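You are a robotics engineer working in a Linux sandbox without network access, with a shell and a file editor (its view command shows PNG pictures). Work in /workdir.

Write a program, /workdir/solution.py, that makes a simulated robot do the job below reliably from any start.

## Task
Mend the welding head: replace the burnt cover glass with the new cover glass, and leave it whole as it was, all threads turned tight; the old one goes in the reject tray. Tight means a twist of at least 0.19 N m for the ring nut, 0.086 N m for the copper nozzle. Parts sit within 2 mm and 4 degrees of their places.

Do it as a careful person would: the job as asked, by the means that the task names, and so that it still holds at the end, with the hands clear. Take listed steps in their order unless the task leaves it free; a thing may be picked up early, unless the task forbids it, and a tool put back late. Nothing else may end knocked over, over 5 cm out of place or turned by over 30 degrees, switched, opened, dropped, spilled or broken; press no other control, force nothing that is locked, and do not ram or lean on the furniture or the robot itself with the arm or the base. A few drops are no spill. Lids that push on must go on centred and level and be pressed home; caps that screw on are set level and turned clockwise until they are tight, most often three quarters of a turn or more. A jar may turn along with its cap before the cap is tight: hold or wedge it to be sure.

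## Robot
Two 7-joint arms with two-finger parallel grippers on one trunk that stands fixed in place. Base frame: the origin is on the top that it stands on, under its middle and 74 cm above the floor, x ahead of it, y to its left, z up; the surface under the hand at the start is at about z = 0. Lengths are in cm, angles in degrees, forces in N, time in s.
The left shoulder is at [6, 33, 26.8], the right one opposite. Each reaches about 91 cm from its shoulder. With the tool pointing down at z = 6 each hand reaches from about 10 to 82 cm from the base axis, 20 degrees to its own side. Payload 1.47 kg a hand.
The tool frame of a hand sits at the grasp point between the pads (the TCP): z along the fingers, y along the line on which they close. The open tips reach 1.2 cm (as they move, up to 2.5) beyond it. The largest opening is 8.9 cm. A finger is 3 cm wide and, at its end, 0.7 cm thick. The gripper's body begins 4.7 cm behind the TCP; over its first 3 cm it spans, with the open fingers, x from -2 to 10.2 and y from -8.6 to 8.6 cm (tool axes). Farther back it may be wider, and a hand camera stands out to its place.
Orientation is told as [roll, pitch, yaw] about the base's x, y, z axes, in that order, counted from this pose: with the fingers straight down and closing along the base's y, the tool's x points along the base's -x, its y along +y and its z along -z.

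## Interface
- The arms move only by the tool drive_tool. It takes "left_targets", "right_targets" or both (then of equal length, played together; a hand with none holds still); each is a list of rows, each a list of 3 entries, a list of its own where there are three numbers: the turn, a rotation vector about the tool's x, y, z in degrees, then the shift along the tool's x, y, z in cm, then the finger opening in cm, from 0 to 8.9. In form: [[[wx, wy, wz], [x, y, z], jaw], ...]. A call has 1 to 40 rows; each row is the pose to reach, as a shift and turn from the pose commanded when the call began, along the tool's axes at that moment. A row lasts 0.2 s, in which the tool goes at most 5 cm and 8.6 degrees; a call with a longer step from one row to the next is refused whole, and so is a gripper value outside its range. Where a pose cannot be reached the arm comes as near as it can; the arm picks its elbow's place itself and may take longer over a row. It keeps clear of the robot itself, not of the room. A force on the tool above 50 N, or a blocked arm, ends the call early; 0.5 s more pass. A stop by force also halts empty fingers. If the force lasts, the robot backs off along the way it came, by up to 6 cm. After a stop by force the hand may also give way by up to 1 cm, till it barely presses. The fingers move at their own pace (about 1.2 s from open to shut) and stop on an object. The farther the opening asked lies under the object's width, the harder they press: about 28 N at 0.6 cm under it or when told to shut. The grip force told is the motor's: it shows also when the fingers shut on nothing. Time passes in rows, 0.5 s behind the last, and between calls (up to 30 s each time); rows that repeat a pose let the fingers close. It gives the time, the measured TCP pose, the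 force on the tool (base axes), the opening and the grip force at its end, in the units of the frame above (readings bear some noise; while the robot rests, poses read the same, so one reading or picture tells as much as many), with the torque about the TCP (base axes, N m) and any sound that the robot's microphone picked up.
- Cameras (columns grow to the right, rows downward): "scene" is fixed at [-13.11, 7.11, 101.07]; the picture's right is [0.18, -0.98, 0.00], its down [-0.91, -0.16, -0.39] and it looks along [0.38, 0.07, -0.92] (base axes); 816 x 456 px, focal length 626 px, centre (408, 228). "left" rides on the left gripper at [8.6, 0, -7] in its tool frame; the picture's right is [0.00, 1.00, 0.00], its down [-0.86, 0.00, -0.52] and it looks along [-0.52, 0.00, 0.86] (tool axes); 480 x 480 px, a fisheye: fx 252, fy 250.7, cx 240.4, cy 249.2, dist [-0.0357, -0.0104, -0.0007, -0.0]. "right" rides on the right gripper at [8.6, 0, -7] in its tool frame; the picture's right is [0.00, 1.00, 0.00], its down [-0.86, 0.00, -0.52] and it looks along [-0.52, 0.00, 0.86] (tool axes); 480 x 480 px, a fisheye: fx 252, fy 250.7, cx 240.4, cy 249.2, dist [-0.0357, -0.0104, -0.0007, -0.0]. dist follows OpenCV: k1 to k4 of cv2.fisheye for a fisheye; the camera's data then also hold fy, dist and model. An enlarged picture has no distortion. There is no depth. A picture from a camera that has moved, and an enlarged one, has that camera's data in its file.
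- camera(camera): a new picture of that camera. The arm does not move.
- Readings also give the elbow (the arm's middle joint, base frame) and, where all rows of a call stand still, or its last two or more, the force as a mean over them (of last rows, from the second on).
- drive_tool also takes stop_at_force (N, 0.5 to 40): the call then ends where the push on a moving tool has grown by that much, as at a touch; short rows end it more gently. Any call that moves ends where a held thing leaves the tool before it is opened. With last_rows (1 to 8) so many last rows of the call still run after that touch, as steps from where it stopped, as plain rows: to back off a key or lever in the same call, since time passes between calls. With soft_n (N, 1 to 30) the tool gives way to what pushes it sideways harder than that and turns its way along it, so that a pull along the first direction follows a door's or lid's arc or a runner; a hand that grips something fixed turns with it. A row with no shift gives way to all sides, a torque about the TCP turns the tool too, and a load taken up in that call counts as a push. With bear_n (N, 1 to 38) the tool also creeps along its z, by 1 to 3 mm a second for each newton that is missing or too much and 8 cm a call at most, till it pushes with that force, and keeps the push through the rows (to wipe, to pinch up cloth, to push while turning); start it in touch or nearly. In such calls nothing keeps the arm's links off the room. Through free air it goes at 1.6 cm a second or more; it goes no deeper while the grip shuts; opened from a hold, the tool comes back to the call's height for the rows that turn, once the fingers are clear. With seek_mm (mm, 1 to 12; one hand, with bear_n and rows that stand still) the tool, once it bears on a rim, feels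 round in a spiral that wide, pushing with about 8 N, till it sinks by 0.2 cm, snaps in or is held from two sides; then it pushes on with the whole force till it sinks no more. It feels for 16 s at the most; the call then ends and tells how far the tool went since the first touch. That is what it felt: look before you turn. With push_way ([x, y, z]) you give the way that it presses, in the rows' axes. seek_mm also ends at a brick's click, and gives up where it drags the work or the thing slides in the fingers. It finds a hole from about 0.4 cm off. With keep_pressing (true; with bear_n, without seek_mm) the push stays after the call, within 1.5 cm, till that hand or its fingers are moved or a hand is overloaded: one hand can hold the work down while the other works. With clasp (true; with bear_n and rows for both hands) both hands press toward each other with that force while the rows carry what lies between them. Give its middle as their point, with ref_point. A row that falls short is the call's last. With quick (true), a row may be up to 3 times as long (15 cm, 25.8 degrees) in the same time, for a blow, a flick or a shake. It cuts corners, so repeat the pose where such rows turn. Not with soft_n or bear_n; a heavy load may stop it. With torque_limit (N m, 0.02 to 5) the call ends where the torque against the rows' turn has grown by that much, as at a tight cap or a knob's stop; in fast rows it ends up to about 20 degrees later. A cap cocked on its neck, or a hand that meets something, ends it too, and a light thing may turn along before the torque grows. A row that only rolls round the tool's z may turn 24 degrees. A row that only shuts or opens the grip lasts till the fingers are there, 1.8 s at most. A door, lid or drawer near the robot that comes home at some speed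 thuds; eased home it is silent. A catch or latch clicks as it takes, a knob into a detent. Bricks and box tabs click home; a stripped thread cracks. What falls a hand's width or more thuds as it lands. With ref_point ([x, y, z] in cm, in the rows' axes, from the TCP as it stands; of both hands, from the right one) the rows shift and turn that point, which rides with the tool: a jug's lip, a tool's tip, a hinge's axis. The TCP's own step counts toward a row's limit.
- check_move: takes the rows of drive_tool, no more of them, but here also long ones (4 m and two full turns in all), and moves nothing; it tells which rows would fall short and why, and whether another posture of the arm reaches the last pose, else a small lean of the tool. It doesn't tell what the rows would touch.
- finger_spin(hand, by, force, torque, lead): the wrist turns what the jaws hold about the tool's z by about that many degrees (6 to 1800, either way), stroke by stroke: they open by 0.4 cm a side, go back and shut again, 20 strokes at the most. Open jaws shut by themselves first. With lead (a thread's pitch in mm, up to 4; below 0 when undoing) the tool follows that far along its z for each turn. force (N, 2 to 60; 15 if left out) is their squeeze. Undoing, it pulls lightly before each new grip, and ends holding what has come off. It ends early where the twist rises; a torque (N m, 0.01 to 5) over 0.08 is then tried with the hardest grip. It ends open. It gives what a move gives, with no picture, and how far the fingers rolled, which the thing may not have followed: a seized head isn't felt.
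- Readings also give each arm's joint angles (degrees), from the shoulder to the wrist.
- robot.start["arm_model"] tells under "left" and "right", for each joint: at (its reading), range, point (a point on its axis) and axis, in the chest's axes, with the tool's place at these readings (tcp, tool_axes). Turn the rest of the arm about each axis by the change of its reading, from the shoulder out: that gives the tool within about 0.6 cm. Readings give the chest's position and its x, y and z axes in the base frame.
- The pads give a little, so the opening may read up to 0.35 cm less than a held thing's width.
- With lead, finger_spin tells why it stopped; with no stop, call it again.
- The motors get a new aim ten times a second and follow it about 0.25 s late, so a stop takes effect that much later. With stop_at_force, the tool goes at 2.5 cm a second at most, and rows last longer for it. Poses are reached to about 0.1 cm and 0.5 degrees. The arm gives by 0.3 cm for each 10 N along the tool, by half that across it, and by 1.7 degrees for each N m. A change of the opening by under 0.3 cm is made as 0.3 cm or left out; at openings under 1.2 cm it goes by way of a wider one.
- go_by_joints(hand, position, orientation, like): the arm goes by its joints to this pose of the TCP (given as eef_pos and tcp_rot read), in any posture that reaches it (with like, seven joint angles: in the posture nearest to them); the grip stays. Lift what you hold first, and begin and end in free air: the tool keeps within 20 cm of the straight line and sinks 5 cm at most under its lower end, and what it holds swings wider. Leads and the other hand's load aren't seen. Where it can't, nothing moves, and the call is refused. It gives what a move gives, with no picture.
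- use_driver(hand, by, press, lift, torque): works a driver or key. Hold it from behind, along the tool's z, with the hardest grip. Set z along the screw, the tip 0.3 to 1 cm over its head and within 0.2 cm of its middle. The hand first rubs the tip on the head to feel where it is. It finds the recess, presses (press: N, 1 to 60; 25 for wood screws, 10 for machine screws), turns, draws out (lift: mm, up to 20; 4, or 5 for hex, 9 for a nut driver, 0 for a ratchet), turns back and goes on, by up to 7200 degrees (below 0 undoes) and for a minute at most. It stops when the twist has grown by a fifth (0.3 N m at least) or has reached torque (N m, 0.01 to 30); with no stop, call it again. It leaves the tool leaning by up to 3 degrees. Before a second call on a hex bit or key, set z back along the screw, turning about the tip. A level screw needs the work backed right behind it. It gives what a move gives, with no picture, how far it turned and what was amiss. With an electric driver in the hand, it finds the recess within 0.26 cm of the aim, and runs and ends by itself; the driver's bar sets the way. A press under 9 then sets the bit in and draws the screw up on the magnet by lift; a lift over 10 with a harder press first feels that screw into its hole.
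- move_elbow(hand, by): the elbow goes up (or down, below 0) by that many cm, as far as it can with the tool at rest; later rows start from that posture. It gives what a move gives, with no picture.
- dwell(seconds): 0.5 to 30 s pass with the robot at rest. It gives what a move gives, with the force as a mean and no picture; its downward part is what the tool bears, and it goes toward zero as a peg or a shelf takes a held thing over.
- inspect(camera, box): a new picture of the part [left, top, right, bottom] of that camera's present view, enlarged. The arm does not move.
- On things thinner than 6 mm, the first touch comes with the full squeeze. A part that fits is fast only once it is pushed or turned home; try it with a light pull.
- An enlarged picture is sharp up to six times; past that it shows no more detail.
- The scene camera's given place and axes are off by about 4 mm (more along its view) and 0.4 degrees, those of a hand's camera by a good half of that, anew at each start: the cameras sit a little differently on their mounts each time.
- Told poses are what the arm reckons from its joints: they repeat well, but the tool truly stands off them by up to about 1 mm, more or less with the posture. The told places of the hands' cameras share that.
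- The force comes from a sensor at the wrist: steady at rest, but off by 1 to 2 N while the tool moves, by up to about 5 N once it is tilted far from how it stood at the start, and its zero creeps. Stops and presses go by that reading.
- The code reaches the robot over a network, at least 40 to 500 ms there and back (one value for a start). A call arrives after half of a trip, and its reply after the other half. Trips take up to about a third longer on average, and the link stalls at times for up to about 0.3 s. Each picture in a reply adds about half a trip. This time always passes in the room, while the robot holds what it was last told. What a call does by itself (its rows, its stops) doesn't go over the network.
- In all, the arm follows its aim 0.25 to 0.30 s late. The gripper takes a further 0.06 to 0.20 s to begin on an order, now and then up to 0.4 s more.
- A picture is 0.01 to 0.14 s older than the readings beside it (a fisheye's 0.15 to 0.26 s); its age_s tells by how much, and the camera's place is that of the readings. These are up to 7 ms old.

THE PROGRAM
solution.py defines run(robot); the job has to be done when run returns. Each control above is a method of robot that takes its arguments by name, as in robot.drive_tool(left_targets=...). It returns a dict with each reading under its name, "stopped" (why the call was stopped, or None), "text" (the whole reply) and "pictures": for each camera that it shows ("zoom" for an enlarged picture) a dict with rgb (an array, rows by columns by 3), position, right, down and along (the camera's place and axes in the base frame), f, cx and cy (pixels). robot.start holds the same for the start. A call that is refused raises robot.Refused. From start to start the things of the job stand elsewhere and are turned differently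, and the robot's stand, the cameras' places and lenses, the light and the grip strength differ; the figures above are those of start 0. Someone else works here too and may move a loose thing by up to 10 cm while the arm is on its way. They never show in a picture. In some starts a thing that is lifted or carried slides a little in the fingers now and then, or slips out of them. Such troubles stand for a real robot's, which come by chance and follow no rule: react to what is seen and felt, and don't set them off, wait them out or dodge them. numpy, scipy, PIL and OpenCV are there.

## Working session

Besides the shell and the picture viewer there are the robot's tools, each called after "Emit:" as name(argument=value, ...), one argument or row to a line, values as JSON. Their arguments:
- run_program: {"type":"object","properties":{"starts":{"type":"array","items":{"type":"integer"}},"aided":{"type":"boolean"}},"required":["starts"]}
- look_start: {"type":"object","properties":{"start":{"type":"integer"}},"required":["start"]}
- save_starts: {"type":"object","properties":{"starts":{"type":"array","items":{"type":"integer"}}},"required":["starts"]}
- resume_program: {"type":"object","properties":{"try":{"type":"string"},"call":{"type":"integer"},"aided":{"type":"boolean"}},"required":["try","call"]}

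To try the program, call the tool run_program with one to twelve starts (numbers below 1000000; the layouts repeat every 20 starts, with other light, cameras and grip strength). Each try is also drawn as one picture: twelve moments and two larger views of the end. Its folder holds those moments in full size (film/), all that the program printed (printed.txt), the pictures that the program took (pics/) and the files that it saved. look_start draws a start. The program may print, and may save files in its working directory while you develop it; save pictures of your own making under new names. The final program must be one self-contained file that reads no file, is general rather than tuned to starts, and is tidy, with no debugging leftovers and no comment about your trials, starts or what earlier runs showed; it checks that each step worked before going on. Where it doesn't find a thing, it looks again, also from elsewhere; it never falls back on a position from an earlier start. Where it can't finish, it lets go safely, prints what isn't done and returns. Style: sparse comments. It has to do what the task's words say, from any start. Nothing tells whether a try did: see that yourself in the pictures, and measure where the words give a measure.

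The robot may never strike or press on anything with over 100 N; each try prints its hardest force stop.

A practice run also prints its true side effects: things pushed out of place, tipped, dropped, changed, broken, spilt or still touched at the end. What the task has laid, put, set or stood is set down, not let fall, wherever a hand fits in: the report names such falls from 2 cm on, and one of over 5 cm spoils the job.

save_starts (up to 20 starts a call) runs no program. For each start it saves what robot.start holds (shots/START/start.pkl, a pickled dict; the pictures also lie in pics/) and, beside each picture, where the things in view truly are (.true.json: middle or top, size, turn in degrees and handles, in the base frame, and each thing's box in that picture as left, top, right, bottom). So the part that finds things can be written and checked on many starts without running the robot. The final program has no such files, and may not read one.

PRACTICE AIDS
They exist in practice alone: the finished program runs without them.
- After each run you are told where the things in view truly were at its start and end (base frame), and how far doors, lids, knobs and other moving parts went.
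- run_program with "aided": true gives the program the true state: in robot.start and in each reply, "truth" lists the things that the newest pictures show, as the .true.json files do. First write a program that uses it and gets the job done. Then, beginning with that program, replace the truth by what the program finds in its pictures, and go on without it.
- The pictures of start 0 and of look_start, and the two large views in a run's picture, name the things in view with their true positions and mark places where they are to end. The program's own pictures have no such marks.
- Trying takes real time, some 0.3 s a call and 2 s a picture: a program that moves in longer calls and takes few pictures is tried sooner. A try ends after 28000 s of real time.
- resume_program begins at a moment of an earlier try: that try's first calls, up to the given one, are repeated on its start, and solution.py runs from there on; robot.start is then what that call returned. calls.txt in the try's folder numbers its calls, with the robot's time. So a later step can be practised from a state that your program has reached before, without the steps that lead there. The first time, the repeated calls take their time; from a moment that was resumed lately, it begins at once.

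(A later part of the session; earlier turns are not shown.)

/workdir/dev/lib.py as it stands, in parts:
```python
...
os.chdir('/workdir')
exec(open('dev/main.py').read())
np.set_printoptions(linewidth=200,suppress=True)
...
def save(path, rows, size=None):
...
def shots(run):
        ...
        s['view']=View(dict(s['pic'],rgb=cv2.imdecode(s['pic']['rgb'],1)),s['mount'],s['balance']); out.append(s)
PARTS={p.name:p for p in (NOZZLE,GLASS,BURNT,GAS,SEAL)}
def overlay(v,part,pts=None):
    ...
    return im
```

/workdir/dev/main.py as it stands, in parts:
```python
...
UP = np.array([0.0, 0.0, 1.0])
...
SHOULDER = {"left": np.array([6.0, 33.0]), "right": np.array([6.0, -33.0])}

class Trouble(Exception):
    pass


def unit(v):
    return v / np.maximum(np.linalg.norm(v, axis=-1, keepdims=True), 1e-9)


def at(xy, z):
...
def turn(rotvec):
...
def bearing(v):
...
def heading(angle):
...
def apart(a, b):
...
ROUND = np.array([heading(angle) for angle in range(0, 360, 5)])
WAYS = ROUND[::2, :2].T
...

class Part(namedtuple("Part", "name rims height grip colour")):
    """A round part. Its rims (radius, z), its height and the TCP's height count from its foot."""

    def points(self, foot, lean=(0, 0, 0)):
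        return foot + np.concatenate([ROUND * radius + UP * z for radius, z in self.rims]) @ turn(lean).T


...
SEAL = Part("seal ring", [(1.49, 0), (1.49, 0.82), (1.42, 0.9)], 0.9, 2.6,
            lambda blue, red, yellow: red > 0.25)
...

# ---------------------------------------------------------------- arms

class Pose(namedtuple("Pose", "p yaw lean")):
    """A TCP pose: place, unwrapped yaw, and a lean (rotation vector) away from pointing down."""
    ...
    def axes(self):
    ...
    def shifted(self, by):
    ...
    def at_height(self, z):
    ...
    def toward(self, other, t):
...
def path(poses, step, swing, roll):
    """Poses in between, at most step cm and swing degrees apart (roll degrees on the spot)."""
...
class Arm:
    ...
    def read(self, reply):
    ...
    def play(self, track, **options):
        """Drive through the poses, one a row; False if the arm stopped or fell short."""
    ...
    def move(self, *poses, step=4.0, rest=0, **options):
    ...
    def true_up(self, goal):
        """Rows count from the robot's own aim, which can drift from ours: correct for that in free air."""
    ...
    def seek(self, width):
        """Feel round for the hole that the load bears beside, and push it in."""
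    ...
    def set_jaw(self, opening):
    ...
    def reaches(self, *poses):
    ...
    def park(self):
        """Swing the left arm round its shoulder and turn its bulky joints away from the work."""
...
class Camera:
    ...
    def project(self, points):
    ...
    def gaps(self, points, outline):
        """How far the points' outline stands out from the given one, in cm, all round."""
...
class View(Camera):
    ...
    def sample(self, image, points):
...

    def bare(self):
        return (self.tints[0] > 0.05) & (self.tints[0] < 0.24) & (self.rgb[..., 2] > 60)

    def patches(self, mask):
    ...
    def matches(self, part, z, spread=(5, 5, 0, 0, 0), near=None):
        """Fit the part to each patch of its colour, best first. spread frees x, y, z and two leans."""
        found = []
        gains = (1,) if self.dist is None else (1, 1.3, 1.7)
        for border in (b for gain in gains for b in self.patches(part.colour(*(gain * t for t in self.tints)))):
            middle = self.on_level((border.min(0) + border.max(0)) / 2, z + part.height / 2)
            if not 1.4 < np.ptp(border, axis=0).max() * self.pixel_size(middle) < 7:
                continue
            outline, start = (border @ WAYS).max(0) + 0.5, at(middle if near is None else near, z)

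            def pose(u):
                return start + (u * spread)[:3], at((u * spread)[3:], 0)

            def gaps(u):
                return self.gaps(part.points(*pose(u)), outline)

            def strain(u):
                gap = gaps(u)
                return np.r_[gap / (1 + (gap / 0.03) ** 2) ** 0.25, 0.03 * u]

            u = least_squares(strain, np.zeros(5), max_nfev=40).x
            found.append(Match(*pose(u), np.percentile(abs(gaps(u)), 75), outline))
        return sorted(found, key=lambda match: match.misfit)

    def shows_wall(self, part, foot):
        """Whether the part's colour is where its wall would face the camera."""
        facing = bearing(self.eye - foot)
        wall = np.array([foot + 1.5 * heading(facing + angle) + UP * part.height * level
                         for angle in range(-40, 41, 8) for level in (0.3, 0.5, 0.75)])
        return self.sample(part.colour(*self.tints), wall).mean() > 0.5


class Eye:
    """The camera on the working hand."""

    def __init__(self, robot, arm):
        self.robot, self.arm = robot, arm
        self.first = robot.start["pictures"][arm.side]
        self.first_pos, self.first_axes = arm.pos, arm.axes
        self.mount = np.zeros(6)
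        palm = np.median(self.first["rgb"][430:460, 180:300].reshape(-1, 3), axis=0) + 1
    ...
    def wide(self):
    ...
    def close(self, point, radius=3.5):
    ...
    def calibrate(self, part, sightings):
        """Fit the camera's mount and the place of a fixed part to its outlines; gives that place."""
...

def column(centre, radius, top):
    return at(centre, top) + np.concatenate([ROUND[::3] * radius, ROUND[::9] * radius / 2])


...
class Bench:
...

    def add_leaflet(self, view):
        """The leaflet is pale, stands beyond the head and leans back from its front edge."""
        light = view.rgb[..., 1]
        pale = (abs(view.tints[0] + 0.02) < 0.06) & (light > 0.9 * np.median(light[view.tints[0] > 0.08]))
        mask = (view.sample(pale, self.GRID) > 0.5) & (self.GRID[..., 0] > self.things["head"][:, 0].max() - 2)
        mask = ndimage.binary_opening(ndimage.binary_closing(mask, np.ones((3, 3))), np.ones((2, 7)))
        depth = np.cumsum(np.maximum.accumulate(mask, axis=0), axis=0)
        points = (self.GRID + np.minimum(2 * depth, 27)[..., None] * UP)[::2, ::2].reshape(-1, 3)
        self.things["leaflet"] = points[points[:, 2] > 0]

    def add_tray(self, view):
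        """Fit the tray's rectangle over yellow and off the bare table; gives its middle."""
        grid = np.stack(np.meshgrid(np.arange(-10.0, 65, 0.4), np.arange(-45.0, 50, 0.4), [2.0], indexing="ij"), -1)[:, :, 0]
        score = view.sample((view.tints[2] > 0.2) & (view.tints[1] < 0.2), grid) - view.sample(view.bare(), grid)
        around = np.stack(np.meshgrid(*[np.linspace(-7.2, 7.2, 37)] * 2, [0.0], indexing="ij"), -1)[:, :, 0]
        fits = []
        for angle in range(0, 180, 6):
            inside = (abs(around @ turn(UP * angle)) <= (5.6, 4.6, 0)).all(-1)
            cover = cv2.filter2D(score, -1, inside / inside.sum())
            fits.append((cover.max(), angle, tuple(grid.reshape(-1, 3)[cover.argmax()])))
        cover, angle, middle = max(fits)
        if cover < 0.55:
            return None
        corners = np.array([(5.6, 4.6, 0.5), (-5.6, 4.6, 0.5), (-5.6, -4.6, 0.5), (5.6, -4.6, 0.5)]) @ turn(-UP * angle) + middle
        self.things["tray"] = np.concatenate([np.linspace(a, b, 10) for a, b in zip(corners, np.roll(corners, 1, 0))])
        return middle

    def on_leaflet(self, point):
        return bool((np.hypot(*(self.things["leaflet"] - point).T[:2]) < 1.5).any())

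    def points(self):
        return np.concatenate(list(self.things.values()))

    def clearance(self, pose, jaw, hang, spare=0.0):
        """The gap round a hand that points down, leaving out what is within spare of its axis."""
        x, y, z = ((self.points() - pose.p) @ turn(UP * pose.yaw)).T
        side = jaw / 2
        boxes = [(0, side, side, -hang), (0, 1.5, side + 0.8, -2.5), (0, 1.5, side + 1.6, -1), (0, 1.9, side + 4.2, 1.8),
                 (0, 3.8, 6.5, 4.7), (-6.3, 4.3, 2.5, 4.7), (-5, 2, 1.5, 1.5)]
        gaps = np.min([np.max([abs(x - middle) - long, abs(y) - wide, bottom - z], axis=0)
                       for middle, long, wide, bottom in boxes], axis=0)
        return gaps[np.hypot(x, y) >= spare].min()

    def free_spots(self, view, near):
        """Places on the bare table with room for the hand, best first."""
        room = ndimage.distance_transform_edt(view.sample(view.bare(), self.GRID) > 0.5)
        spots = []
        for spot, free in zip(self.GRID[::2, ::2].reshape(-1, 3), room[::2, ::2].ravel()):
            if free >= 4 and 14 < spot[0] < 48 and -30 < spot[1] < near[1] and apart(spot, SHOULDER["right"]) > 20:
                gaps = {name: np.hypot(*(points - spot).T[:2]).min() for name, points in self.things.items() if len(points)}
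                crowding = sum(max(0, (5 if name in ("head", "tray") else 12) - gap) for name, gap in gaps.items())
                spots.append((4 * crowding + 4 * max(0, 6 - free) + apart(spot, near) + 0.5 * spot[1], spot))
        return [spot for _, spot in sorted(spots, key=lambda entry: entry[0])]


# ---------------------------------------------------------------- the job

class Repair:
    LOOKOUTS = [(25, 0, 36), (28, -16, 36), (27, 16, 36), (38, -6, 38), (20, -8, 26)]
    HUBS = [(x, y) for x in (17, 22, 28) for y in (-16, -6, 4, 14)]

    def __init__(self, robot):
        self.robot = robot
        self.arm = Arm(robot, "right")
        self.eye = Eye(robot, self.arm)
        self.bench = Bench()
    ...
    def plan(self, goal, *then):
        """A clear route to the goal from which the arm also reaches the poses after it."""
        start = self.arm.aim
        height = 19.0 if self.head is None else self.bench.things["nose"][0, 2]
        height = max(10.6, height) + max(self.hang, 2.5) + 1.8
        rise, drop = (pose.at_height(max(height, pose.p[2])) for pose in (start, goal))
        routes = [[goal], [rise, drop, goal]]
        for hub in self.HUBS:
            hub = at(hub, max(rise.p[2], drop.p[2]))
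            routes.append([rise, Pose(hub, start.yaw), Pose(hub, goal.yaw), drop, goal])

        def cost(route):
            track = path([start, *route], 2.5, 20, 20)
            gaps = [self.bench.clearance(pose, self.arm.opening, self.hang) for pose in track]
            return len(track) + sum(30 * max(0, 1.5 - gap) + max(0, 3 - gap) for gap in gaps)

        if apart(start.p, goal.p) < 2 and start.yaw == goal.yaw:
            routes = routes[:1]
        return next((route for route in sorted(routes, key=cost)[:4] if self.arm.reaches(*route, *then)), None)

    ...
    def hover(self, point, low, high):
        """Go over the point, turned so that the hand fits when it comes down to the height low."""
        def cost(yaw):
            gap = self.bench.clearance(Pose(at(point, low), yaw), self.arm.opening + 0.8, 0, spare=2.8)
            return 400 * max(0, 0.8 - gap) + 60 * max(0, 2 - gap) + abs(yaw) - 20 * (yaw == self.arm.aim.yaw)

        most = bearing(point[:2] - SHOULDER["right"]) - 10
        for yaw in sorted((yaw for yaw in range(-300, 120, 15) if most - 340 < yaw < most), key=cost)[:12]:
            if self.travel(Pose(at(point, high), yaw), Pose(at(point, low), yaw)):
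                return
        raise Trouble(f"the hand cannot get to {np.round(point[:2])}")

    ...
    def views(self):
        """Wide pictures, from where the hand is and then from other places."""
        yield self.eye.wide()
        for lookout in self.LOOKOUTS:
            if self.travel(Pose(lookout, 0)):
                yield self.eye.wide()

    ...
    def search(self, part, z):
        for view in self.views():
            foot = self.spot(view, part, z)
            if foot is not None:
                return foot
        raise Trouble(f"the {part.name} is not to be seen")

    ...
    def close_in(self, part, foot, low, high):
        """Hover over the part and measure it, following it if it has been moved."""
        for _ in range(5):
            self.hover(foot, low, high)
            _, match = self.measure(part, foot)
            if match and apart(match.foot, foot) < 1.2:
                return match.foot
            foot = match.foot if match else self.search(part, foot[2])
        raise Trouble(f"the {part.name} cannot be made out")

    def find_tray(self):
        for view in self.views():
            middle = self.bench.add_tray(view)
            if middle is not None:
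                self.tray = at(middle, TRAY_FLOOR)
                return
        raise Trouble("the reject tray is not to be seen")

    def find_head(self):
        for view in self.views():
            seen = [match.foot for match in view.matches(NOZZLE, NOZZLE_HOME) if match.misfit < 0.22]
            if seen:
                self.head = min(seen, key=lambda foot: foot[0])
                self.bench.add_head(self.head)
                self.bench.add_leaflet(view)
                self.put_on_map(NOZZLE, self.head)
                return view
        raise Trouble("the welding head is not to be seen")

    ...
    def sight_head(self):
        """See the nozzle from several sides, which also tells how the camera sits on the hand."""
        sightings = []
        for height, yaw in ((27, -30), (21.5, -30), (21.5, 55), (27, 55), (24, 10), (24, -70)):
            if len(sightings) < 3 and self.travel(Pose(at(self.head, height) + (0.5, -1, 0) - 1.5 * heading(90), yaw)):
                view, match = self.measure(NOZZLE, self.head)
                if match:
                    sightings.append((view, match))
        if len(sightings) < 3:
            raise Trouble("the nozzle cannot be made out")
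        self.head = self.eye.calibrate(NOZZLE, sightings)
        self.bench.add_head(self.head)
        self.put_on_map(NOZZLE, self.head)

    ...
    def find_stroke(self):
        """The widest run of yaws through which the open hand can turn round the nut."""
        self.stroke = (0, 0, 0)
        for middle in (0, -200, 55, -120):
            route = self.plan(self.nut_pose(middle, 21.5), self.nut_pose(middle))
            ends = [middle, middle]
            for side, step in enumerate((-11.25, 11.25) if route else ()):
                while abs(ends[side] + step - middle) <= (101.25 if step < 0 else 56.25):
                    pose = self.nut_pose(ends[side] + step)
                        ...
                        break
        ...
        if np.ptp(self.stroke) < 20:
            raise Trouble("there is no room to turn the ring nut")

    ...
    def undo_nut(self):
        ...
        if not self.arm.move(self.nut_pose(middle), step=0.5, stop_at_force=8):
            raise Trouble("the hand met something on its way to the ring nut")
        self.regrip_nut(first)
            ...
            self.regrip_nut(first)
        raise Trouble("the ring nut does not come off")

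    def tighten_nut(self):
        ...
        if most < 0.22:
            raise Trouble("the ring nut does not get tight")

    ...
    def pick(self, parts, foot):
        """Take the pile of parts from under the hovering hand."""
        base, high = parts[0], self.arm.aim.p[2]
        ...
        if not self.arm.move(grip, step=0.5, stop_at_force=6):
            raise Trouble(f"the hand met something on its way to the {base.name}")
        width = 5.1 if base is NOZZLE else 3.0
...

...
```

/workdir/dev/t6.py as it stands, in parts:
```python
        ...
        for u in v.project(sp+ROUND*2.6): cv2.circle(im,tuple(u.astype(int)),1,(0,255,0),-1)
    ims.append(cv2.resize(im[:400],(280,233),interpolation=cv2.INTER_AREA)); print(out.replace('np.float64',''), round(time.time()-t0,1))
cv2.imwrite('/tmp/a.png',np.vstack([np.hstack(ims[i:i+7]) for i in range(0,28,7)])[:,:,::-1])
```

Emit:
resume_program(
  try="020_start30",
  call=3,
)

```text
start 30: the program ran to its end; ended at 69 s after 636 calls; force stops 0; side effects: none; picture: runs/021_start30/film.png
truly, at the start (base frame, cm): new cover glass middle [29.9, -11.0, 0.8], turned -23.0 degrees; nose cone middle [22.0, 10.0, 11.4], turned -90.0 degrees; spatter shield middle [22.0, 10.0, 13.9], turned -90.0 degrees; ring nut middle [22.0, 10.0, 9.0], turned -90.0 degrees; copper nozzle middle [22.0, 10.0, 15.8], turned -90.0 degrees; reject tray top [13.7, -17.8, 0.4], turned -72.0 degrees; leaflet middle [48.5, 17.2, 13.3], turned -103.0 degrees; reject tray middle [13.7, -17.8, 1.3], turned -72.0 degrees; bench bin middle [53.0, 52.0, 4.3], turned -90.0 degrees
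truly, at the end (base frame, cm): new cover glass middle [29.9, -11.0, 0.8], turned -23.0 degrees; nose cone middle [22.0, 10.0, 11.4], turned -90.0 degrees; spatter shield middle [22.0, 10.0, 13.9], turned -90.0 degrees; ring nut middle [22.0, 10.0, 9.0], turned -90.0 degrees; copper nozzle middle [22.0, 10.0, 15.8], turned -90.0 degrees; reject tray top [13.7, -17.8, 0.4], turned -72.0 degrees; reject tray middle [13.7, -17.8, 1.3], turned -72.0 degrees; leaflet middle [48.5, 17.2, 13.3], turned -103.0 degrees
[]
20 20 [12, 12, 12, 11, 15, 14]
20 14 [13, 13, 13, 11, 15, 14]
20 10 [14, 14, 14, 11, 16, 14]
20 3.4 [18, 18, 18, 14, 17, 15]
60 20 [14, 14, 13, 11, 13, 13]
60 14 [13, 13, 13, 11, 13, 12]
60 10 [14, 14, 14, 11, 14, 13]
60 3.4 [18, 18, 18, 15, 18, 14]
95 20 [16, 16, 12, 11, 13, 11]
95 14 [16, 16, 13, 10, None, None]
95 10 [16, 16, 14, 11, None, None]
95 3.4 [None, None, None, None, None, None]
```

```bash
cd /workdir && cat > dev/t10.py <<'EOF'
exec(open('/workdir/dev/lib.py').read())
data=[]
for run in sorted(glob.glob('runs/020_*')):
    for s in shots(run[5:]):
        if s['part']=='seal ring' and s['out'] and s['out'][0][2]<0.08:
            inhand=s['args'][0][2]>0
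            data.append((s['view'],s['out'][0][3],np.array(s['args'][1]),inhand,s))
print(len(data))
def model(q): return SEAL._replace(rims=[(q[0],q[1]),(q[2],q[3]),(q[4],0.9)])
def res(u):
    P=model(u[:5]); return np.concatenate([v.gaps(P.points(f+at(u[5+2*i:7+2*i],0)),o) for i,(v,o,f,h,s) in enumerate(data)]+[0.02*(u[:5]-q0)])
q0=np.array([1.49,0,1.49,0.82,1.42])
u=least_squares(res,np.r_[q0,np.zeros(2*len(data))],loss='soft_l1',f_scale=0.02).x; print(u[:5].round(3), np.std(res(u)))
for P in (SEAL,model(u[:5].round(2))):
    out=[]
    for v,o,f,h,s in data:
        if h:
            m=v.matches(P,f[2],s['args'][0],f)[0]; out.append([*((m.foot-f)@v.axes[:,[0]]),(m.foot-f)[:2]@unit((f-v.eye)[:2]),m.foot[2]-f[2],np.linalg.norm(m.lean),m.misfit])
    out=np.array(out); print(out.mean(0).round(3),out.std(0).round(3))
rows=[[overlay(v,SEAL) for v,o,f,h,s in data[i:i+5]] for i in (0,10)]
save('dev/o.png',rows,280)
EOF
python3 dev/t10.py
```

```text
59
[ 1.504 -0.17   1.495  0.646  1.201] 0.01544055564830219
[-0.005  0.04  -0.13   0.884  0.019] [0.033 0.05  0.054 0.567 0.005]
[-0.005  0.058  0.032  1.074  0.018] [0.033 0.052 0.056 0.701 0.005]
```

View /workdir/dev/o.png

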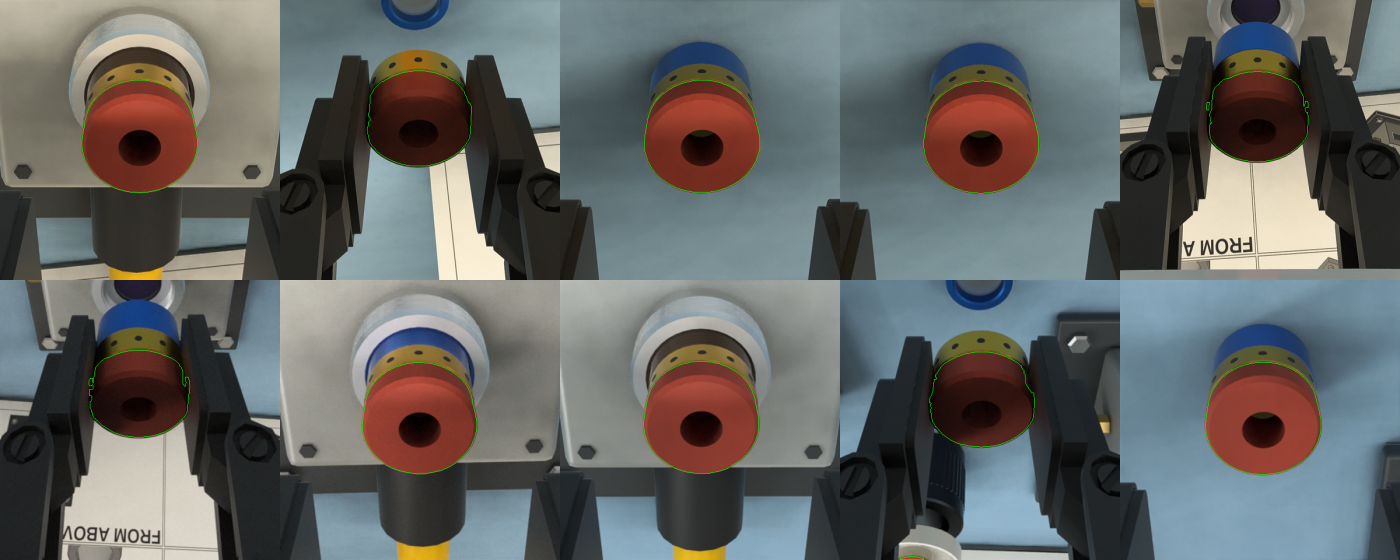

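```bash
cd /workdir && cp dev/main.py dev/main_v1.py && python3 - <<'EOF'
s=open('dev/main.py').read()
def rep(a,b):
    global s
    assert s.count(a)==1,(a,s.count(a)); s=s.replace(a,b)
def cut(a,b,new):
    global s
    i=s.index(a); j=s.index(b,i) if b else len(s); s=s[:i]+new+s[j:]
rep('''class Trouble(Exception):
    pass
''','''class Trouble(Exception):
    """The job cannot go on."""


class Mishap(Trouble):
    """A step went wrong and may be tried again."""
''')
cut('class Part(','# ---------------------------------------------------------------- arms','''class Part(namedtuple("Part", "name rims height width grip stand home colour")):
    """A round part. Its rims (radius, z), its height and the TCP's grip height count from its foot,
    which is at the height stand on a flat top and at the height home in the head."""

    def points(self, foot, lean=(0, 0, 0)):
        return foot + np.concatenate([ROUND * radius + UP * z for radius, z in self.rims]) @ turn(lean).T


SEAT = 6.9
# The nose is seen by its nozzle and gripped by its ring nut.
NOSE = Part("nose", ((1.11, 0), (1.11, 0.8), (0.39, 2.97)), 3.0, 5.1, -0.5, 6.6, 14.3,
            lambda blue, red, yellow: (red > 0.13) & (yellow < 0.42))
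GLASS = Part("new glass", ((1.475, 0), (1.475, 1.6)), 1.6, 3.0, 3.42, 0.0, SEAT,
             lambda blue, red, yellow: blue > 0.36)
BURNT = Part("burnt glass", ((1.475, 0), (1.475, 1.6)), 1.6, 3.0, 3.42, 0.0, SEAT,
             lambda blue, red, yellow: (blue < -0.16) & (red > 0.04) & (red < 0.22) & (yellow < 0.33))
GAS = Part("gas ring", ((1.5, 0), (1.5, 1.0)), 1.0, 3.0, 2.6, 0.6, 8.5,
           lambda blue, red, yellow: (yellow > 0.28) & (red < 0.15))
SEAL = Part("seal ring", ((1.51, 0), (1.51, 0.78), (1.36, 0.9)), 0.9, 3.0, 2.6, 0.6, 9.5,
            lambda blue, red, yellow: red > 0.25)

NOSE_SAG = 1.33
NUT_GRIP = 12.9
NUT_JAW = 5.8
NUT_PITCH = 0.15
NUT_THREAD = 1080
NUT_LOOSE = NUT_GRIP + NUT_PITCH * NUT_THREAD / 360
NUT_TWIST = 0.31
TRAY_FLOOR, PLATE, BODY = 0.4, 0.8, 5.7


''')
rep('''            def pose(u):
                return start + (u * spread)[:3], at((u * spread)[3:], 0)

            def gaps(u):
                return self.gaps(part.points(*pose(u)), outline)
''','''            # Only the far side counts where the wall is too dark to tell or is sunk in the seat.
            far = unit(self.project(start + UP) - self.project(start)) @ WAYS > -0.2
            ways = far if part is BURNT or z == SEAT else slice(None)

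            def pose(u):
                return start + (u * spread)[:3], at((u * spread)[3:], 0)

            def gaps(u):
                return self.gaps(part.points(*pose(u)), outline)[ways]
''')
rep('''            outline, start = (border @ WAYS).max(0) + 0.5, at(middle if near is None else near, z)

''','''            outline, start = (border @ WAYS).max(0) + 0.5, at(middle if near is None else near, z)
''')
cut('    def shows_wall(','class Eye:','''    def shows_shield(self, foot):
        """Whether the colourless spatter shield lies round this nozzle."""
        plain = (abs(self.tints[0] + 0.02) < 0.1) & (abs(self.tints[1]) < 0.06)
        return self.sample(plain, foot + 1.8 * ROUND).mean() > 0.45


''')
rep('''    def bare(self):
        return (self.tints[0] > 0.05) & (self.tints[0] < 0.24) & (self.rgb[..., 2] > 60)
''','''    def bare(self, points):
        """How far each point looks like bare table, from 0 to 1."""
        return self.sample((self.tints[0] > 0.05) & (self.tints[0] < 0.24) & (self.rgb[..., 2] > 60), points)
''')
rep("view.sample(view.bare(), grid)","view.bare(grid)")
rep("view.sample(view.bare(), self.GRID)","view.bare(self.GRID)")
cut('def column(','    def add_leaflet(','''def grid(xs, ys, z):
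    return np.stack(np.meshgrid(xs, ys, [float(z)], indexing="ij"), -1)[:, :, 0]


def column(centre, radius, top):
    return at(centre, top) + np.concatenate([ROUND[::3] * radius, ROUND[::9] * radius / 2])


def block(centre, xs, ys, top):
    return at(centre, 0) + grid(*(np.linspace(a, b, int((b - a) / 1.2) + 2) for a, b in (xs, ys)), top).reshape(-1, 3)


class Bench:
    """What stands about, as points that carry the height of the thing's top."""

    GRID = grid(np.arange(-5, 70), np.arange(-40, 55), 0)

    def __init__(self):
        self.head = self.tray = None
        self.places = {}
        self.things = {
            "mast": np.concatenate([column((0, 0), 5, 5), block((0, 0), (-12, 7.4), (-3.2, 3.2), 10.6)]
                                   + [column((x, 0), 1.9, 100) for x in (0, -3, -6)]),
            "arms": np.concatenate([column(centre, 6.5, 40) for centre in SHOULDER.values()])}

    def add_part(self, part, foot):
        self.places[part] = foot
        self.things[part.name] = column(foot, part.width / 2, foot[2] + part.height)

    def add_head(self, nozzle):
        self.head = nozzle
        self.add_part(NOSE, nozzle)
        self.places.update({part: at(nozzle, part.home) for part in (BURNT, GAS, SEAL)})
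        self.things["head"] = np.concatenate([
            block(nozzle, (-5.6, 9.7), (-7.4, 7.4), PLATE), block(nozzle, (-4.2, 4.6), (-4.9, 4.9), BODY),
            block(nozzle, (4.6, 12), (-1.8, 1.8), 4.9), block(nozzle, (-2, 2), (-6.5, -4.9), 3.6),
            column(nozzle, 2.1, 10.4)])

''')
cut('    def add_tray(','    def on_leaflet(','''    def add_tray(self, view):
        """Fit the tray's rectangle over yellow and off the bare table; False if it is not in view."""
        points = grid(np.arange(-10, 65, 0.4), np.arange(-45, 50, 0.4), 2.0)
        score = view.sample((view.tints[2] > 0.2) & (view.tints[1] < 0.2), points) - view.bare(points)
        around, fits = grid(*[np.linspace(-7.2, 7.2, 37)] * 2, 0), []
        for angle in range(0, 180, 6):
            inside = (abs(around @ turn(UP * angle)) <= (5.6, 4.6, 0)).all(-1)
            cover = cv2.filter2D(score, -1, inside / inside.sum())
            fits.append((cover.max(), angle, cover.argmax()))
        cover, angle, index = max(fits)
        if cover < 0.55:
            return False
        self.tray = at(points.reshape(-1, 3)[index], TRAY_FLOOR)
        rim = block((0, 0), (-5.6, 5.6), (-4.6, 4.6), 2.5)
        self.things["tray"] = rim[(abs(rim[:, :2]) > (5.5, 4.5)).any(1)] @ turn(-UP * angle) + at(self.tray, 0)
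        return True

    def floor(self, point):
        """The height of the top under this point."""
        x, y, _ = point - self.head
        if -4.2 < x < 4.6 and abs(y) < 4.9:
            return BODY
        if -5.6 < x < 9.7 and abs(y) < 7.4:
            return PLATE
        return TRAY_FLOOR if self.tray is not None and apart(point, self.tray) < 4.5 else 0.0

    def skyline(self):
        """The height over which the hand is clear of the work."""
        return max(10.6, self.places[NOSE][2] + NOSE.height) if NOSE.name in self.things else 10.6

''')
cut('    def points(self):\n        return np.concatenate(list','    def clearance(','')
rep("((self.points() - pose.p) @","((np.concatenate(list(self.things.values())) - pose.p) @")
cut('    def free_spots(','# ---------------------------------------------------------------- the job','''    def free_spots(self, view):
        """Places on the bare table with room for the hand, best first."""
        room = ndimage.distance_transform_edt(view.bare(self.GRID) > 0.5)
        spots = []
        for spot, free in zip(self.GRID[::2, ::2].reshape(-1, 3), room[::2, ::2].ravel()):
            if free >= 4 and 14 < spot[0] < 48 and -30 < spot[1] < self.head[1] and apart(spot, SHOULDER["right"]) > 21:
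                crowding = sum(max(0, (5 if name in ("head", "tray") else 12) - np.hypot(*(points - spot).T[:2]).min()) ** 2
                               for name, points in self.things.items() if len(points))
                spots.append((crowding + 4 * max(0, 6 - free) + apart(spot, self.head) + 0.5 * spot[1], spot))
        return [spot for _, spot in sorted(spots, key=lambda entry: entry[0])]


''')
cut('class Repair:',None,open('/dev/stdin').read() if False else '@@JOB@@')
open('dev/top.py','w').write(s.replace('@@JOB@@',''))
EOF
cat > dev/job.py <<'EOF'
class Repair:
    LOOKOUTS = [(25, 0, 36), (28, -16, 36), (27, 16, 36), (38, -6, 38), (20, -8, 26)]
    HUBS = [(x, y) for x in (17, 22, 28) for y in (-16, -6, 4, 14)]

    def __init__(self, robot):
        self.robot = robot
        self.arm = Arm(robot, "right")
        self.eye = Eye(robot, self.arm)
        self.bench = Bench()
        self.overview = self.stroke = None
        self.held = ()
        self.engaged = NUT_THREAD

    # ---- getting about

    @property
    def hang(self):
        """How far the fingertips or their load reach below the TCP."""
        return 2.5 if not self.held else 7.6 if NOSE in self.held else 3.5

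    def plan(self, goal, *then):
        """A clear route to the goal from which the arm also reaches the poses after it."""
        start = self.arm.aim
        rise, drop = (pose.at_height(max(self.bench.skyline() + self.hang + 1.8, pose.p[2])) for pose in (start, goal))
        routes = [[goal]]
        if apart(start.p, goal.p) > 2 or abs(start.yaw - goal.yaw) > 5:
            hubs = [at(hub, max(rise.p[2], drop.p[2])) for hub in self.HUBS]
            routes += [[rise, drop, goal]] + [[rise, Pose(hub, start.yaw), Pose(hub, goal.yaw), drop, goal] for hub in hubs]

        def cost(route):
            track = path([start, *route], 2.5, 20, 20)
            gaps = [self.bench.clearance(pose, self.arm.opening, self.hang if self.held else 0) for pose in track]
            return len(track) + sum(30 * max(0, 1.5 - gap) + max(0, 3 - gap) for gap in gaps)

        return next((route for route in sorted(routes, key=cost)[:4] if self.arm.reaches(*route, *then)), None)

    def travel(self, goal, *then):
        route = self.plan(goal, *then)
        arrived = route is not None and self.arm.move(*route, rest=1)
        self.check_grip()
        if arrived:
            self.arm.true_up(goal)
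        return arrived

    def hover(self, point, low, high, afresh=False):
        """Go over the point, turned so that the hand fits when it comes down to the height low."""
        def cost(yaw):
            gap = self.bench.clearance(Pose(at(point, low), yaw), self.arm.opening + 0.8, 0, spare=2.8)
            change = abs(yaw - self.arm.aim.yaw)
            habit = 100 * (change < 40) if afresh else -20 * (change < 5)
            return 400 * max(0, 0.8 - gap) + 60 * max(0, 2 - gap) + abs(yaw) + habit

        outward = bearing(point[:2] - SHOULDER["right"])
        yaws = sorted((yaw for yaw in range(-300, 120, 15) if outward - 350 < yaw < outward - 10), key=cost)[:10]
        # Close to the shoulder, the arm only gets down with its fingers leaning inward.
        for lean in (0, 5, 10) if apart(point, SHOULDER["right"]) < 21 else (0,):
            for yaw in yaws:
                pose = Pose(at(point, high), yaw, lean * heading(outward + 90))
                if self.travel(pose, pose.at_height(low - 0.5)):
                    return
        raise Trouble(f"the hand cannot get to {np.round(point[:2])}")

    def over(self, point, z):
        """The hand as it is turned now, with its pads over the point."""
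        aim = self.arm.aim
        return Pose(at(point - 2.2 * aim.axes[:, 2], z), aim.yaw, aim.lean)

    def rise(self, z):
        self.arm.move(self.arm.aim.at_height(max(z, self.arm.aim.p[2])), step=2.5, rest=1)

    # ---- finding things

    def views(self):
        """Wide pictures, from where the hand is and then from other places."""
        yield self.eye.wide()
        for lookout in self.LOOKOUTS:
            if self.travel(Pose(lookout, 0)):
                yield self.eye.wide()

    def sightings(self, view, part):
        """Where the picture shows the part standing: in the head or on some top."""
        bench = self.bench
        found = [match for match in view.matches(part, part.home) if apart(match.foot, bench.head) < 1]
        for floor in (0.0, TRAY_FLOOR, PLATE, BODY):
            for under in (0, GAS.height) if part is SEAL else (0,):
                found += [match for match in view.matches(part, floor + under + part.stand)
                          if bench.floor(match.foot) == floor and apart(match.foot, bench.head) > 2.5]
        others = [bench.places[other] for other in bench.places if other is not part and other.name in bench.things]
        others = [place for place in others if apart(place, bench.head) > 1 and {part} - {GAS, SEAL}]
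        return sorted((match for match in found if apart(match.foot, (22, 0)) < 42 and not bench.on_leaflet(match.foot)),
                      key=lambda match: match.misfit + 0.1 * any(apart(match.foot, place) < 3 for place in others))

    def search(self, part, besides=()):
        for view in self.views():
            for match in self.sightings(view, part):
                if match.misfit < 0.22 and all(apart(match.foot, place) > 2 for place in besides):
                    self.bench.add_part(part, match.foot)
                    return
        raise Trouble(f"the {part.name} is not to be seen")

    def close_in(self, part):
        """Hover over the part and measure where its foot is, looking for it if it has gone."""
        misses = []
        for _ in range(8):
            foot = self.bench.places[part]
            missed_here = sum(apart(foot, miss) < 2 for miss in misses)
            self.bench.things.pop(part.name, None) if part is not NOSE else None
            low = foot[2] + part.grip - (GAS.height if part is SEAL and self.on_gas(foot) else 0)
            self.hover(foot, low, foot[2] + part.height + (4.6 if part is NOSE else 6.5), afresh=missed_here)
            found = self.sightings(self.eye.close(foot + UP * part.height / 2), part)
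            if found and found[0].misfit < 0.08:
                self.bench.add_part(part, found[0].foot)
                if np.linalg.norm(found[0].foot - foot) < 1.2:
                    return found[0].foot
            else:
                misses.append(foot)
                self.search(part, [miss for miss in misses if sum(apart(miss, other) < 2 for other in misses) > 1])
        raise Trouble(f"the {part.name} cannot be made out")

    def on_gas(self, seal):
        return seal[2] > self.bench.floor(seal) + SEAL.stand + GAS.height / 2

    def find_tray(self):
        if not any(self.bench.add_tray(view) for view in self.views()):
            raise Trouble("the reject tray is not to be seen")

    def find_head(self):
        for view in self.views():
            # The leaflet beyond the head has pictures of the nozzle.
            seen = [match.foot for match in view.matches(NOSE, NOSE.home)
                    if match.misfit < 0.22 and view.shows_shield(match.foot)]
            if seen:
                self.bench.add_head(min(seen, key=lambda foot: foot[0]))
                self.bench.add_leaflet(view)
                if self.sight_head():
                    return
        raise Trouble("the welding head is not to be seen")

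    def sight_head(self):
        """See the nozzle from several sides, which also tells how the camera sits on the hand."""
        head, seen = self.bench.head, []
        for height, yaw in ((27, -30), (21.5, -30), (21.5, 55), (27, 55), (24, 10), (24, -70)):
            if self.travel(Pose(at(head + (0.5, -2.5, 0), height), yaw)):
                view = self.eye.close(head + UP * NOSE.height / 2)
                seen += [(view, match) for match in view.matches(NOSE, NOSE.home)[:1] if match.misfit < 0.08]
            if len(seen) == 3:
                self.bench.add_head(self.eye.calibrate(NOSE, seen))
                return True
        return False

    def survey(self):
        Arm(self.robot, "left").park()
        self.arm.move(Pose(at(self.LOOKOUTS[0], self.arm.aim.p[2]), 0), rest=1)
        self.find_head()
        self.travel(Pose(self.LOOKOUTS[0], 0))
        self.overview = self.eye.wide()
        self.find_tray()
        self.search(GLASS)

    # ---- the ring nut

    def nut_pose(self, yaw, z=NUT_GRIP):
        return Pose(at(self.bench.head, z), yaw)

    def find_stroke(self):
        """The widest run of yaws (first, middle, last) through which the open hand can turn round the nut."""
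        stroke = (0, 0, 0)
        for middle in (0, -200, 55, -120):
            route = self.plan(self.nut_pose(middle, 21.5), self.nut_pose(middle))
            ends = [middle, middle]
            for side, step, most in ((0, -11.25, 102), (1, 11.25, 57)) if route else ():
                while abs(ends[side] + step - middle) < most:
                    pose = self.nut_pose(ends[side] + step)
                    if self.bench.clearance(pose, NUT_JAW, 0, spare=2.8) < 0.5:
                        break
                    if not self.arm.reaches(*route, self.nut_pose(middle), pose):
                        break
                    ends[side] += step
            stroke = max(stroke, (ends[0], middle, ends[1]), key=np.ptp)
            if np.ptp(stroke) >= 78:
                break
        if np.ptp(stroke) < 20:
            raise Trouble("there is no room to turn the ring nut")
        return stroke

    def go_over_nut(self, z):
        self.stroke = self.stroke or self.find_stroke()
        if not self.travel(self.nut_pose(self.stroke[1], z), self.nut_pose(self.stroke[1])):
            raise Mishap("the hand did not get to the head")

    def nut_height(self):
        return NUT_LOOSE - NUT_PITCH * np.clip(self.engaged, 0, NUT_THREAD) / 360

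    def regrip_nut(self, yaw):
        self.release(NUT_JAW)
        self.arm.true_up(self.nut_pose(self.arm.aim.yaw, self.arm.aim.p[2]))
        self.arm.move(self.nut_pose(self.arm.aim.yaw, self.nut_height()), self.nut_pose(yaw, self.nut_height()))
        self.squeeze(NOSE)

    def screw(self, yaw, **options):
        """Turn the gripped nut to this yaw, following its thread; False if the turn was stopped."""
        start = self.arm.aim
        end = self.nut_pose(yaw, start.p[2] + NUT_PITCH * (yaw - start.yaw) / 360)
        count = max(1, int(np.ceil(abs(yaw - start.yaw) / 22.6)))
        free = self.arm.play([start.toward(end, (i + 1) / count) for i in range(count)], **options)
        self.engaged -= self.arm.aim.yaw - start.yaw
        return free

    def undo_nut(self):
        """Unscrew the ring nut and lift the nose off by it."""
        self.arm.set_jaw(NUT_JAW)
        self.go_over_nut(21.5)
        first, middle, last = self.stroke
        self.arm.move(self.nut_pose(middle, 17.5), step=2.5)
        if not self.arm.move(self.nut_pose(middle, self.nut_height()), step=0.5, stop_at_force=8):
            raise Mishap("the hand met something on its way to the ring nut")
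        while self.engaged > -NUT_THREAD:
            self.regrip_nut(first)
            if not self.screw(last) and self.arm.aim.yaw < first + 10:
                raise Mishap("the ring nut does not turn")
            if self.engaged < 0 and self.arm.move(self.arm.aim.shifted(UP * 0.8), step=0.1, stop_at_force=6):
                self.engaged = 0
                self.arm.move(self.nut_pose(middle, self.arm.aim.p[2]))
                return self.lift((NOSE,), 20.5)
        raise Trouble("the ring nut does not come off")

    def tighten_nut(self):
        first, middle, last = self.stroke
        self.held = ()
        while self.screw(first, torque_limit=0.15):
            if self.engaged > NUT_THREAD + 720:
                self.engaged = 0
                raise Mishap("the ring nut does not catch its thread")
            self.regrip_nut(last)
        if self.engaged < NUT_THREAD - 280:
            raise Mishap("the ring nut jams on its thread")
        self.engaged = NUT_THREAD
        self.release(NUT_JAW)
        zero = self.arm.twist
        self.regrip_nut(self.arm.aim.yaw + 22.5 * max(0, (last - self.arm.aim.yaw) // 22.5))
        most = 0.0
        for _ in range(60):
            if self.arm.aim.yaw - 3 < first:
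                self.regrip_nut(last)
            self.screw(self.arm.aim.yaw - 3)
            most = max(most, self.arm.twist - zero)
            if most > NUT_TWIST:
                break
        self.release(NUT_JAW)
        self.arm.move(self.nut_pose(middle))
        self.rise(21.5)
        if most < 0.22:
            raise Trouble("the ring nut does not get tight")

    # ---- carrying

    def holds(self):
        return self.arm.opening > self.arm.jaw + 0.2

    def check_grip(self):
        if self.held and not self.holds():
            raise Mishap(f"the {self.held[0].name} slipped out of the fingers")

    def squeeze(self, part):
        self.arm.set_jaw(part.width - 0.65)
        if not part.width - 0.4 < self.arm.opening < part.width + 0.3:
            self.arm.set_jaw(part.width + 1.2)
            raise Mishap(f"the {part.name} is not between the fingers")

    def release(self, jaw=None):
        self.arm.set_jaw(jaw or self.held[0].width + 1.2)
        self.held = ()

    def lift(self, pile, z):
        self.held = pile
        for part in pile:
            self.bench.things.pop(part.name, None)
        self.rise(z)
        self.check_grip()

    def pick(self, pile, foot):
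        """Take the pile of parts from under the hovering hand."""
        base, high = pile[0], self.arm.aim.p[2]
        grip = self.over(foot, foot[2] + base.grip)
        self.arm.move(grip.at_height(high), grip.at_height(min(high, grip.p[2] + 3.5)), step=2.5)
        if not self.arm.move(grip, step=0.5, stop_at_force=6):
            raise Mishap(f"the hand met something on its way to the {base.name}")
        self.squeeze(base)
        self.lift(pile, high)

    def in_hand(self):
        """How far the load has shifted in the fingers."""
        base, top = self.held[0], self.held[-1]
        under = sum(part.height for part in self.held[:-1])
        foot = self.arm.pos + UP * (under - base.grip - (NOSE_SAG if base is NOSE else 0))
        spread = (0.1, 0.1, 0.6) + ((0.7, 0.7) if base is NOSE else (3, 3))
        found = self.eye.close(foot + UP * top.height / 2).matches(top, foot[2], spread, foot)
        if not found or found[0].misfit > 0.08:
            return np.zeros(3)
        shift = found[0].foot - foot + under * (UP - turn(found[0].lean) @ UP)
        if np.linalg.norm(found[0].lean) > 5 or base is NOSE and np.hypot(*shift[:2]) > 0.3:
            raise Mishap(f"the {base.name} sits askew in the fingers")
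        return shift * UP if base is NOSE else shift

    def touch_down(self, goal, depth):
        """Lower the load onto what is under it, at most depth below the goal; gives how far above that it bears."""
        self.arm.move(goal.at_height(self.arm.aim.p[2]), rest=1)
        if self.arm.move(goal.at_height(min(goal.p[2] + 1.3, self.arm.aim.p[2])), step=1.5, stop_at_force=6):
            self.arm.move(goal.shifted(-UP * depth), step=0.2, stop_at_force=4)
        self.check_grip()
        return self.arm.pos[2] - goal.p[2]

    def insert(self, z):
        """Put the load home in the head, with the TCP at the height z."""
        goal = self.over(self.bench.head, z).shifted(-self.in_hand())
        gap = self.touch_down(goal, 0.7)
        if 0.3 < gap < 3:
            self.arm.seek(4)
            gap = self.arm.pos[2] - goal.p[2]
        if not -0.5 < gap < 0.35:
            raise Mishap(f"the {self.held[0].name} does not go home")

    def leave(self, foot, within):
        """Let go of the pile that stands with its foot here, and see that it does."""
        pile = self.held
        self.release()
        for part in pile:
            self.bench.places[part] = foot
            foot = foot + UP * part.height
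        self.confirm(pile[-1], within)

    def confirm(self, part, within):
        place = self.bench.places[part]
        self.rise(place[2] + part.height + 4.6)
        if np.linalg.norm(self.close_in(part) - place) > within:
            raise Mishap(f"the {part.name} is not where it was put")

    def set_down(self, foot):
        base = self.held[0]
        if self.touch_down(self.over(foot, foot[2] + base.grip), 1.2) > 1.0:
            raise Mishap(f"something is in the way of the {base.name}")
        self.leave(foot, 0.8)

    def lay_aside(self):
        base = self.held[0]
        for _ in range(4):
            for spot in self.bench.free_spots(self.overview)[:1]:
                self.hover(spot, base.stand + base.grip, 21 if base is NOSE else 13)
                if self.eye.wide().bare(np.concatenate([spot + ROUND * radius for radius in (1, 2, 3)])).mean() > 0.9:
                    return self.set_down(at(spot, base.stand))
                self.bench.things[f"something at {spot}"] = column(spot, 2, 2.5)
            self.travel(Pose(self.LOOKOUTS[0], 0))
            self.overview = self.eye.wide()
        raise Trouble(f"there is no room to put the {base.name} down")

    def discard(self):
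        for _ in range(4):
            tray = self.bench.tray
            self.hover(tray, TRAY_FLOOR + BURNT.grip, 15)
            self.find_tray()
            if apart(self.bench.tray, self.arm.pos) < 1.5:
                return self.set_down(self.bench.tray)
        raise Trouble("the reject tray does not stay in place")

    def fit(self):
        base = self.held[0]
        low = base.home + base.grip
        self.hover(self.bench.head, low, low + 3.2)
        self.insert(low)
        self.leave(at(self.bench.head, base.home), 0.22)

    def close_head(self):
        self.go_over_nut(20)
        self.insert(NUT_LOOSE)
        self.bench.add_part(NOSE, self.bench.head)
        self.tighten_nut()
        self.confirm(NOSE, 0.3)

    def bring(self, pile, put):
        """Take the pile from wherever it stands and put it; start over if that goes wrong."""
        base, top = pile[0], pile[-1]
        for _ in range(6):
            try:
                if self.held:
                    self.lay_aside()
                self.arm.set_jaw(base.width + 1.2)
                foot = self.close_in(top)
                if base is NOSE and apart(foot, self.bench.head) < 1:
                    self.undo_nut()
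                elif base is top or self.on_gas(foot):
                    self.pick(pile, foot - UP * sum(part.height for part in pile[:-1]))
                else:
                    for part in pile if put == self.fit else reversed(pile):
                        self.bring((part,), put)
                    return
                return put()
            except Mishap as mishap:
                print("Trying again:", mishap)
                self.back_off(base)
        raise Trouble(f"the {base.name} could not be put in its place")

    def back_off(self, part):
        if not (self.held and self.holds()):
            self.release(max(self.arm.jaw, part.width + 1.2))
        self.rise(self.bench.skyline() + self.hang + 1.8)

    def let_go(self):
        """Put down whatever is held, on a free spot if there is one, and draw clear."""
        try:
            if self.held:
                self.back_off(self.held[0])
            if self.held:
                self.lay_aside()
        except Trouble:
            if self.held:
                self.arm.move(self.arm.aim.at_height(2), step=0.3, stop_at_force=4)
        self.release(max(self.arm.jaw, self.arm.opening + 1))
        self.rise(30)

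    def run(self):
        steps = [("find the head, the tray and the new glass", self.survey),
                 ("take the nose off", lambda: self.bring((NOSE,), self.lay_aside)),
                 ("take the rings out", lambda: self.bring((GAS, SEAL), self.lay_aside)),
                 ("put the burnt glass in the tray", lambda: self.bring((BURNT,), self.discard)),
                 ("fit the new glass", lambda: self.bring((GLASS,), self.fit)),
                 ("put the rings back", lambda: self.bring((GAS, SEAL), self.fit)),
                 ("screw the nose on tight", lambda: self.bring((NOSE,), self.close_head))]
        for index, (_, step) in enumerate(steps):
            try:
                step()
            except (Trouble, self.robot.Refused) as trouble:
                print(f"Stopped: {trouble}. Not done: " + "; ".join(name for name, _ in steps[index:]))
                return self.let_go()
        self.rise(30)
        print("The cover glass is replaced and the ring nut is tight.")


def run(robot):
    Repair(robot).run()
EOF
cat dev/top.py dev/job.py > dev/main.py
sed -i 's/PARTS={p.name:p for p in (NOZZLE/NOZZLE=NOSE\nPARTS={p.name:p for p in (NOZZLE/' dev/lib.py
cat > dev/t11.py <<'EOF'
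exec(open('/workdir/dev/lib.py').read())
for run in sorted(glob.glob('runs/020_*'))+sorted(glob.glob('runs/016_*')):
    S=shots(run[5:]); v=S[0]['view']
    plain = (abs(v.tints[0] + 0.02) < 0.1) & (abs(v.tints[1]) < 0.06)
    print(run[5:],[(np.round(m.foot[:2]).tolist(),round(m.misfit,2),round(float(v.sample(plain,m.foot+1.8*ROUND).mean()),2)) for m in v.matches(NOSE,14.3) if m.misfit<0.22][:5], end=' ')
    out=[]
    for s in S:
        if s['part']=='burnt glass' and s['args'][0][2]==0:
            m=s['view'].matches(BURNT,s['z'])[0]; out.append((np.round(m.foot[:2]-s['truth']['burnt cover glass'][0][:2],2).tolist(),round(m.misfit,3)))
    print(out)
EOF
python3 dev/t11.py | sed 's/np.float64//g'
```

```text
020_start20 [([22.0, 20.0], (0.05), 0.8), ([22.0, 20.0], (0.08), 0.8), ([22.0, 20.0], (0.12), 0.8)] [([-0.01, -0.12], (0.01)), ([0.06, -0.08], (0.016))]
020_start21 [([27.0, 10.0], (0.04), 0.86), ([27.0, 10.0], (0.06), 0.87), ([27.0, 10.0], (0.2), 0.92)] [([-0.05, -0.07], (0.006)), ([-0.1, -0.09], (0.008))]
020_start24 [([26.0, 25.0], (0.07), 0.79), ([26.0, 25.0], (0.09), 0.79), ([26.0, 25.0], (0.15), 0.78)] [([-0.04, -0.03], (0.003)), ([-0.03, 0.03], (0.003))]
020_start25 [([27.0, 10.0], (0.04), 0.87), ([27.0, 10.0], (0.06), 0.86), ([27.0, 10.0], (0.13), 0.89)] [([-0.1, 0.03], (0.004)), ([-0.08, 0.0], (0.005))]
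020_start26 [([27.0, 10.0], (0.03), 0.84), ([27.0, 10.0], (0.07), 0.84), ([19.0, -6.0], (0.15), 0.22), ([27.0, 10.0], (0.16), 0.84)] []
020_start27 [([32.0, 20.0], (0.05), 0.78), ([32.0, 20.0], (0.12), 0.79), ([32.0, 20.0], (0.12), 0.79)] [([0.02, 0.01], (0.006)), ([-0.08, -0.01], (0.009))]
020_start28 [([27.0, 25.0], (0.09), 0.77), ([27.0, 25.0], (0.1), 0.77), ([27.0, 25.0], (0.14), 0.79)] [([0.01, -0.08], (0.005)), ([-0.04, -0.08], (0.006))]
020_start29 [([27.0, 10.0], (0.04), 0.95), ([27.0, 10.0], (0.1), 0.97), ([27.0, 10.0], (0.13), 0.98)] [([0.03, -0.08], (0.004)), ([-0.01, 0.0], (0.004))]
020_start30 [([22.0, 10.0], (0.03), 0.9), ([22.0, 10.0], (0.05), 0.89), ([22.0, 10.0], (0.13), 0.91)] [([-0.08, -0.14], (0.006))]
020_start31 [([27.0, 10.0], (0.04), 0.92), ([27.0, 10.0], (0.05), 0.91), ([27.0, 10.0], (0.13), 0.95)] [([-0.04, -0.06], (0.006)), ([-0.12, 0.0], (0.008))]
020_start32 [([27.0, 24.0], (0.07), 0.76), ([27.0, 24.0], (0.1), 0.76), ([27.0, 24.0], (0.21), 0.77)] [([-0.09, -0.13], (0.011)), ([-0.1, -0.12], (0.007))]
020_start34 [([12.0, 20.0], (0.04), 0.79), ([12.0, 20.0], (0.05), 0.79), ([12.0, 20.0], (0.11), 0.79)] [([-0.07, -0.07], (0.007))]
016_start14 [([12.0, 20.0], (0.04), 0.84), ([12.0, 20.0], (0.09), 0.85), ([12.0, 20.0], (0.11), 0.85)] []
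016_start18 [([17.0, 20.0], (0.04), 0.82), ([17.0, 20.0], (0.09), 0.82), ([17.0, 20.0], (0.14), 0.82)] [([-0.0, -0.06], (0.009)), ([-0.07, 0.02], (0.005))]
016_start2 [([27.0, 24.0], (0.06), 0.73), ([27.0, 24.0], (0.07), 0.73), ([27.0, 24.0], (0.1), 0.74)] [([-0.0, -0.02], (0.011)), ([-0.01, -0.02], (0.006))]
016_start3 [([27.0, 10.0], (0.02), 0.94), ([27.0, 10.0], (0.1), 0.96), ([27.0, 10.0], (0.14), 0.96)] [([-0.12, -0.12], (0.005)), ([-0.06, -0.13], (0.005))]
```

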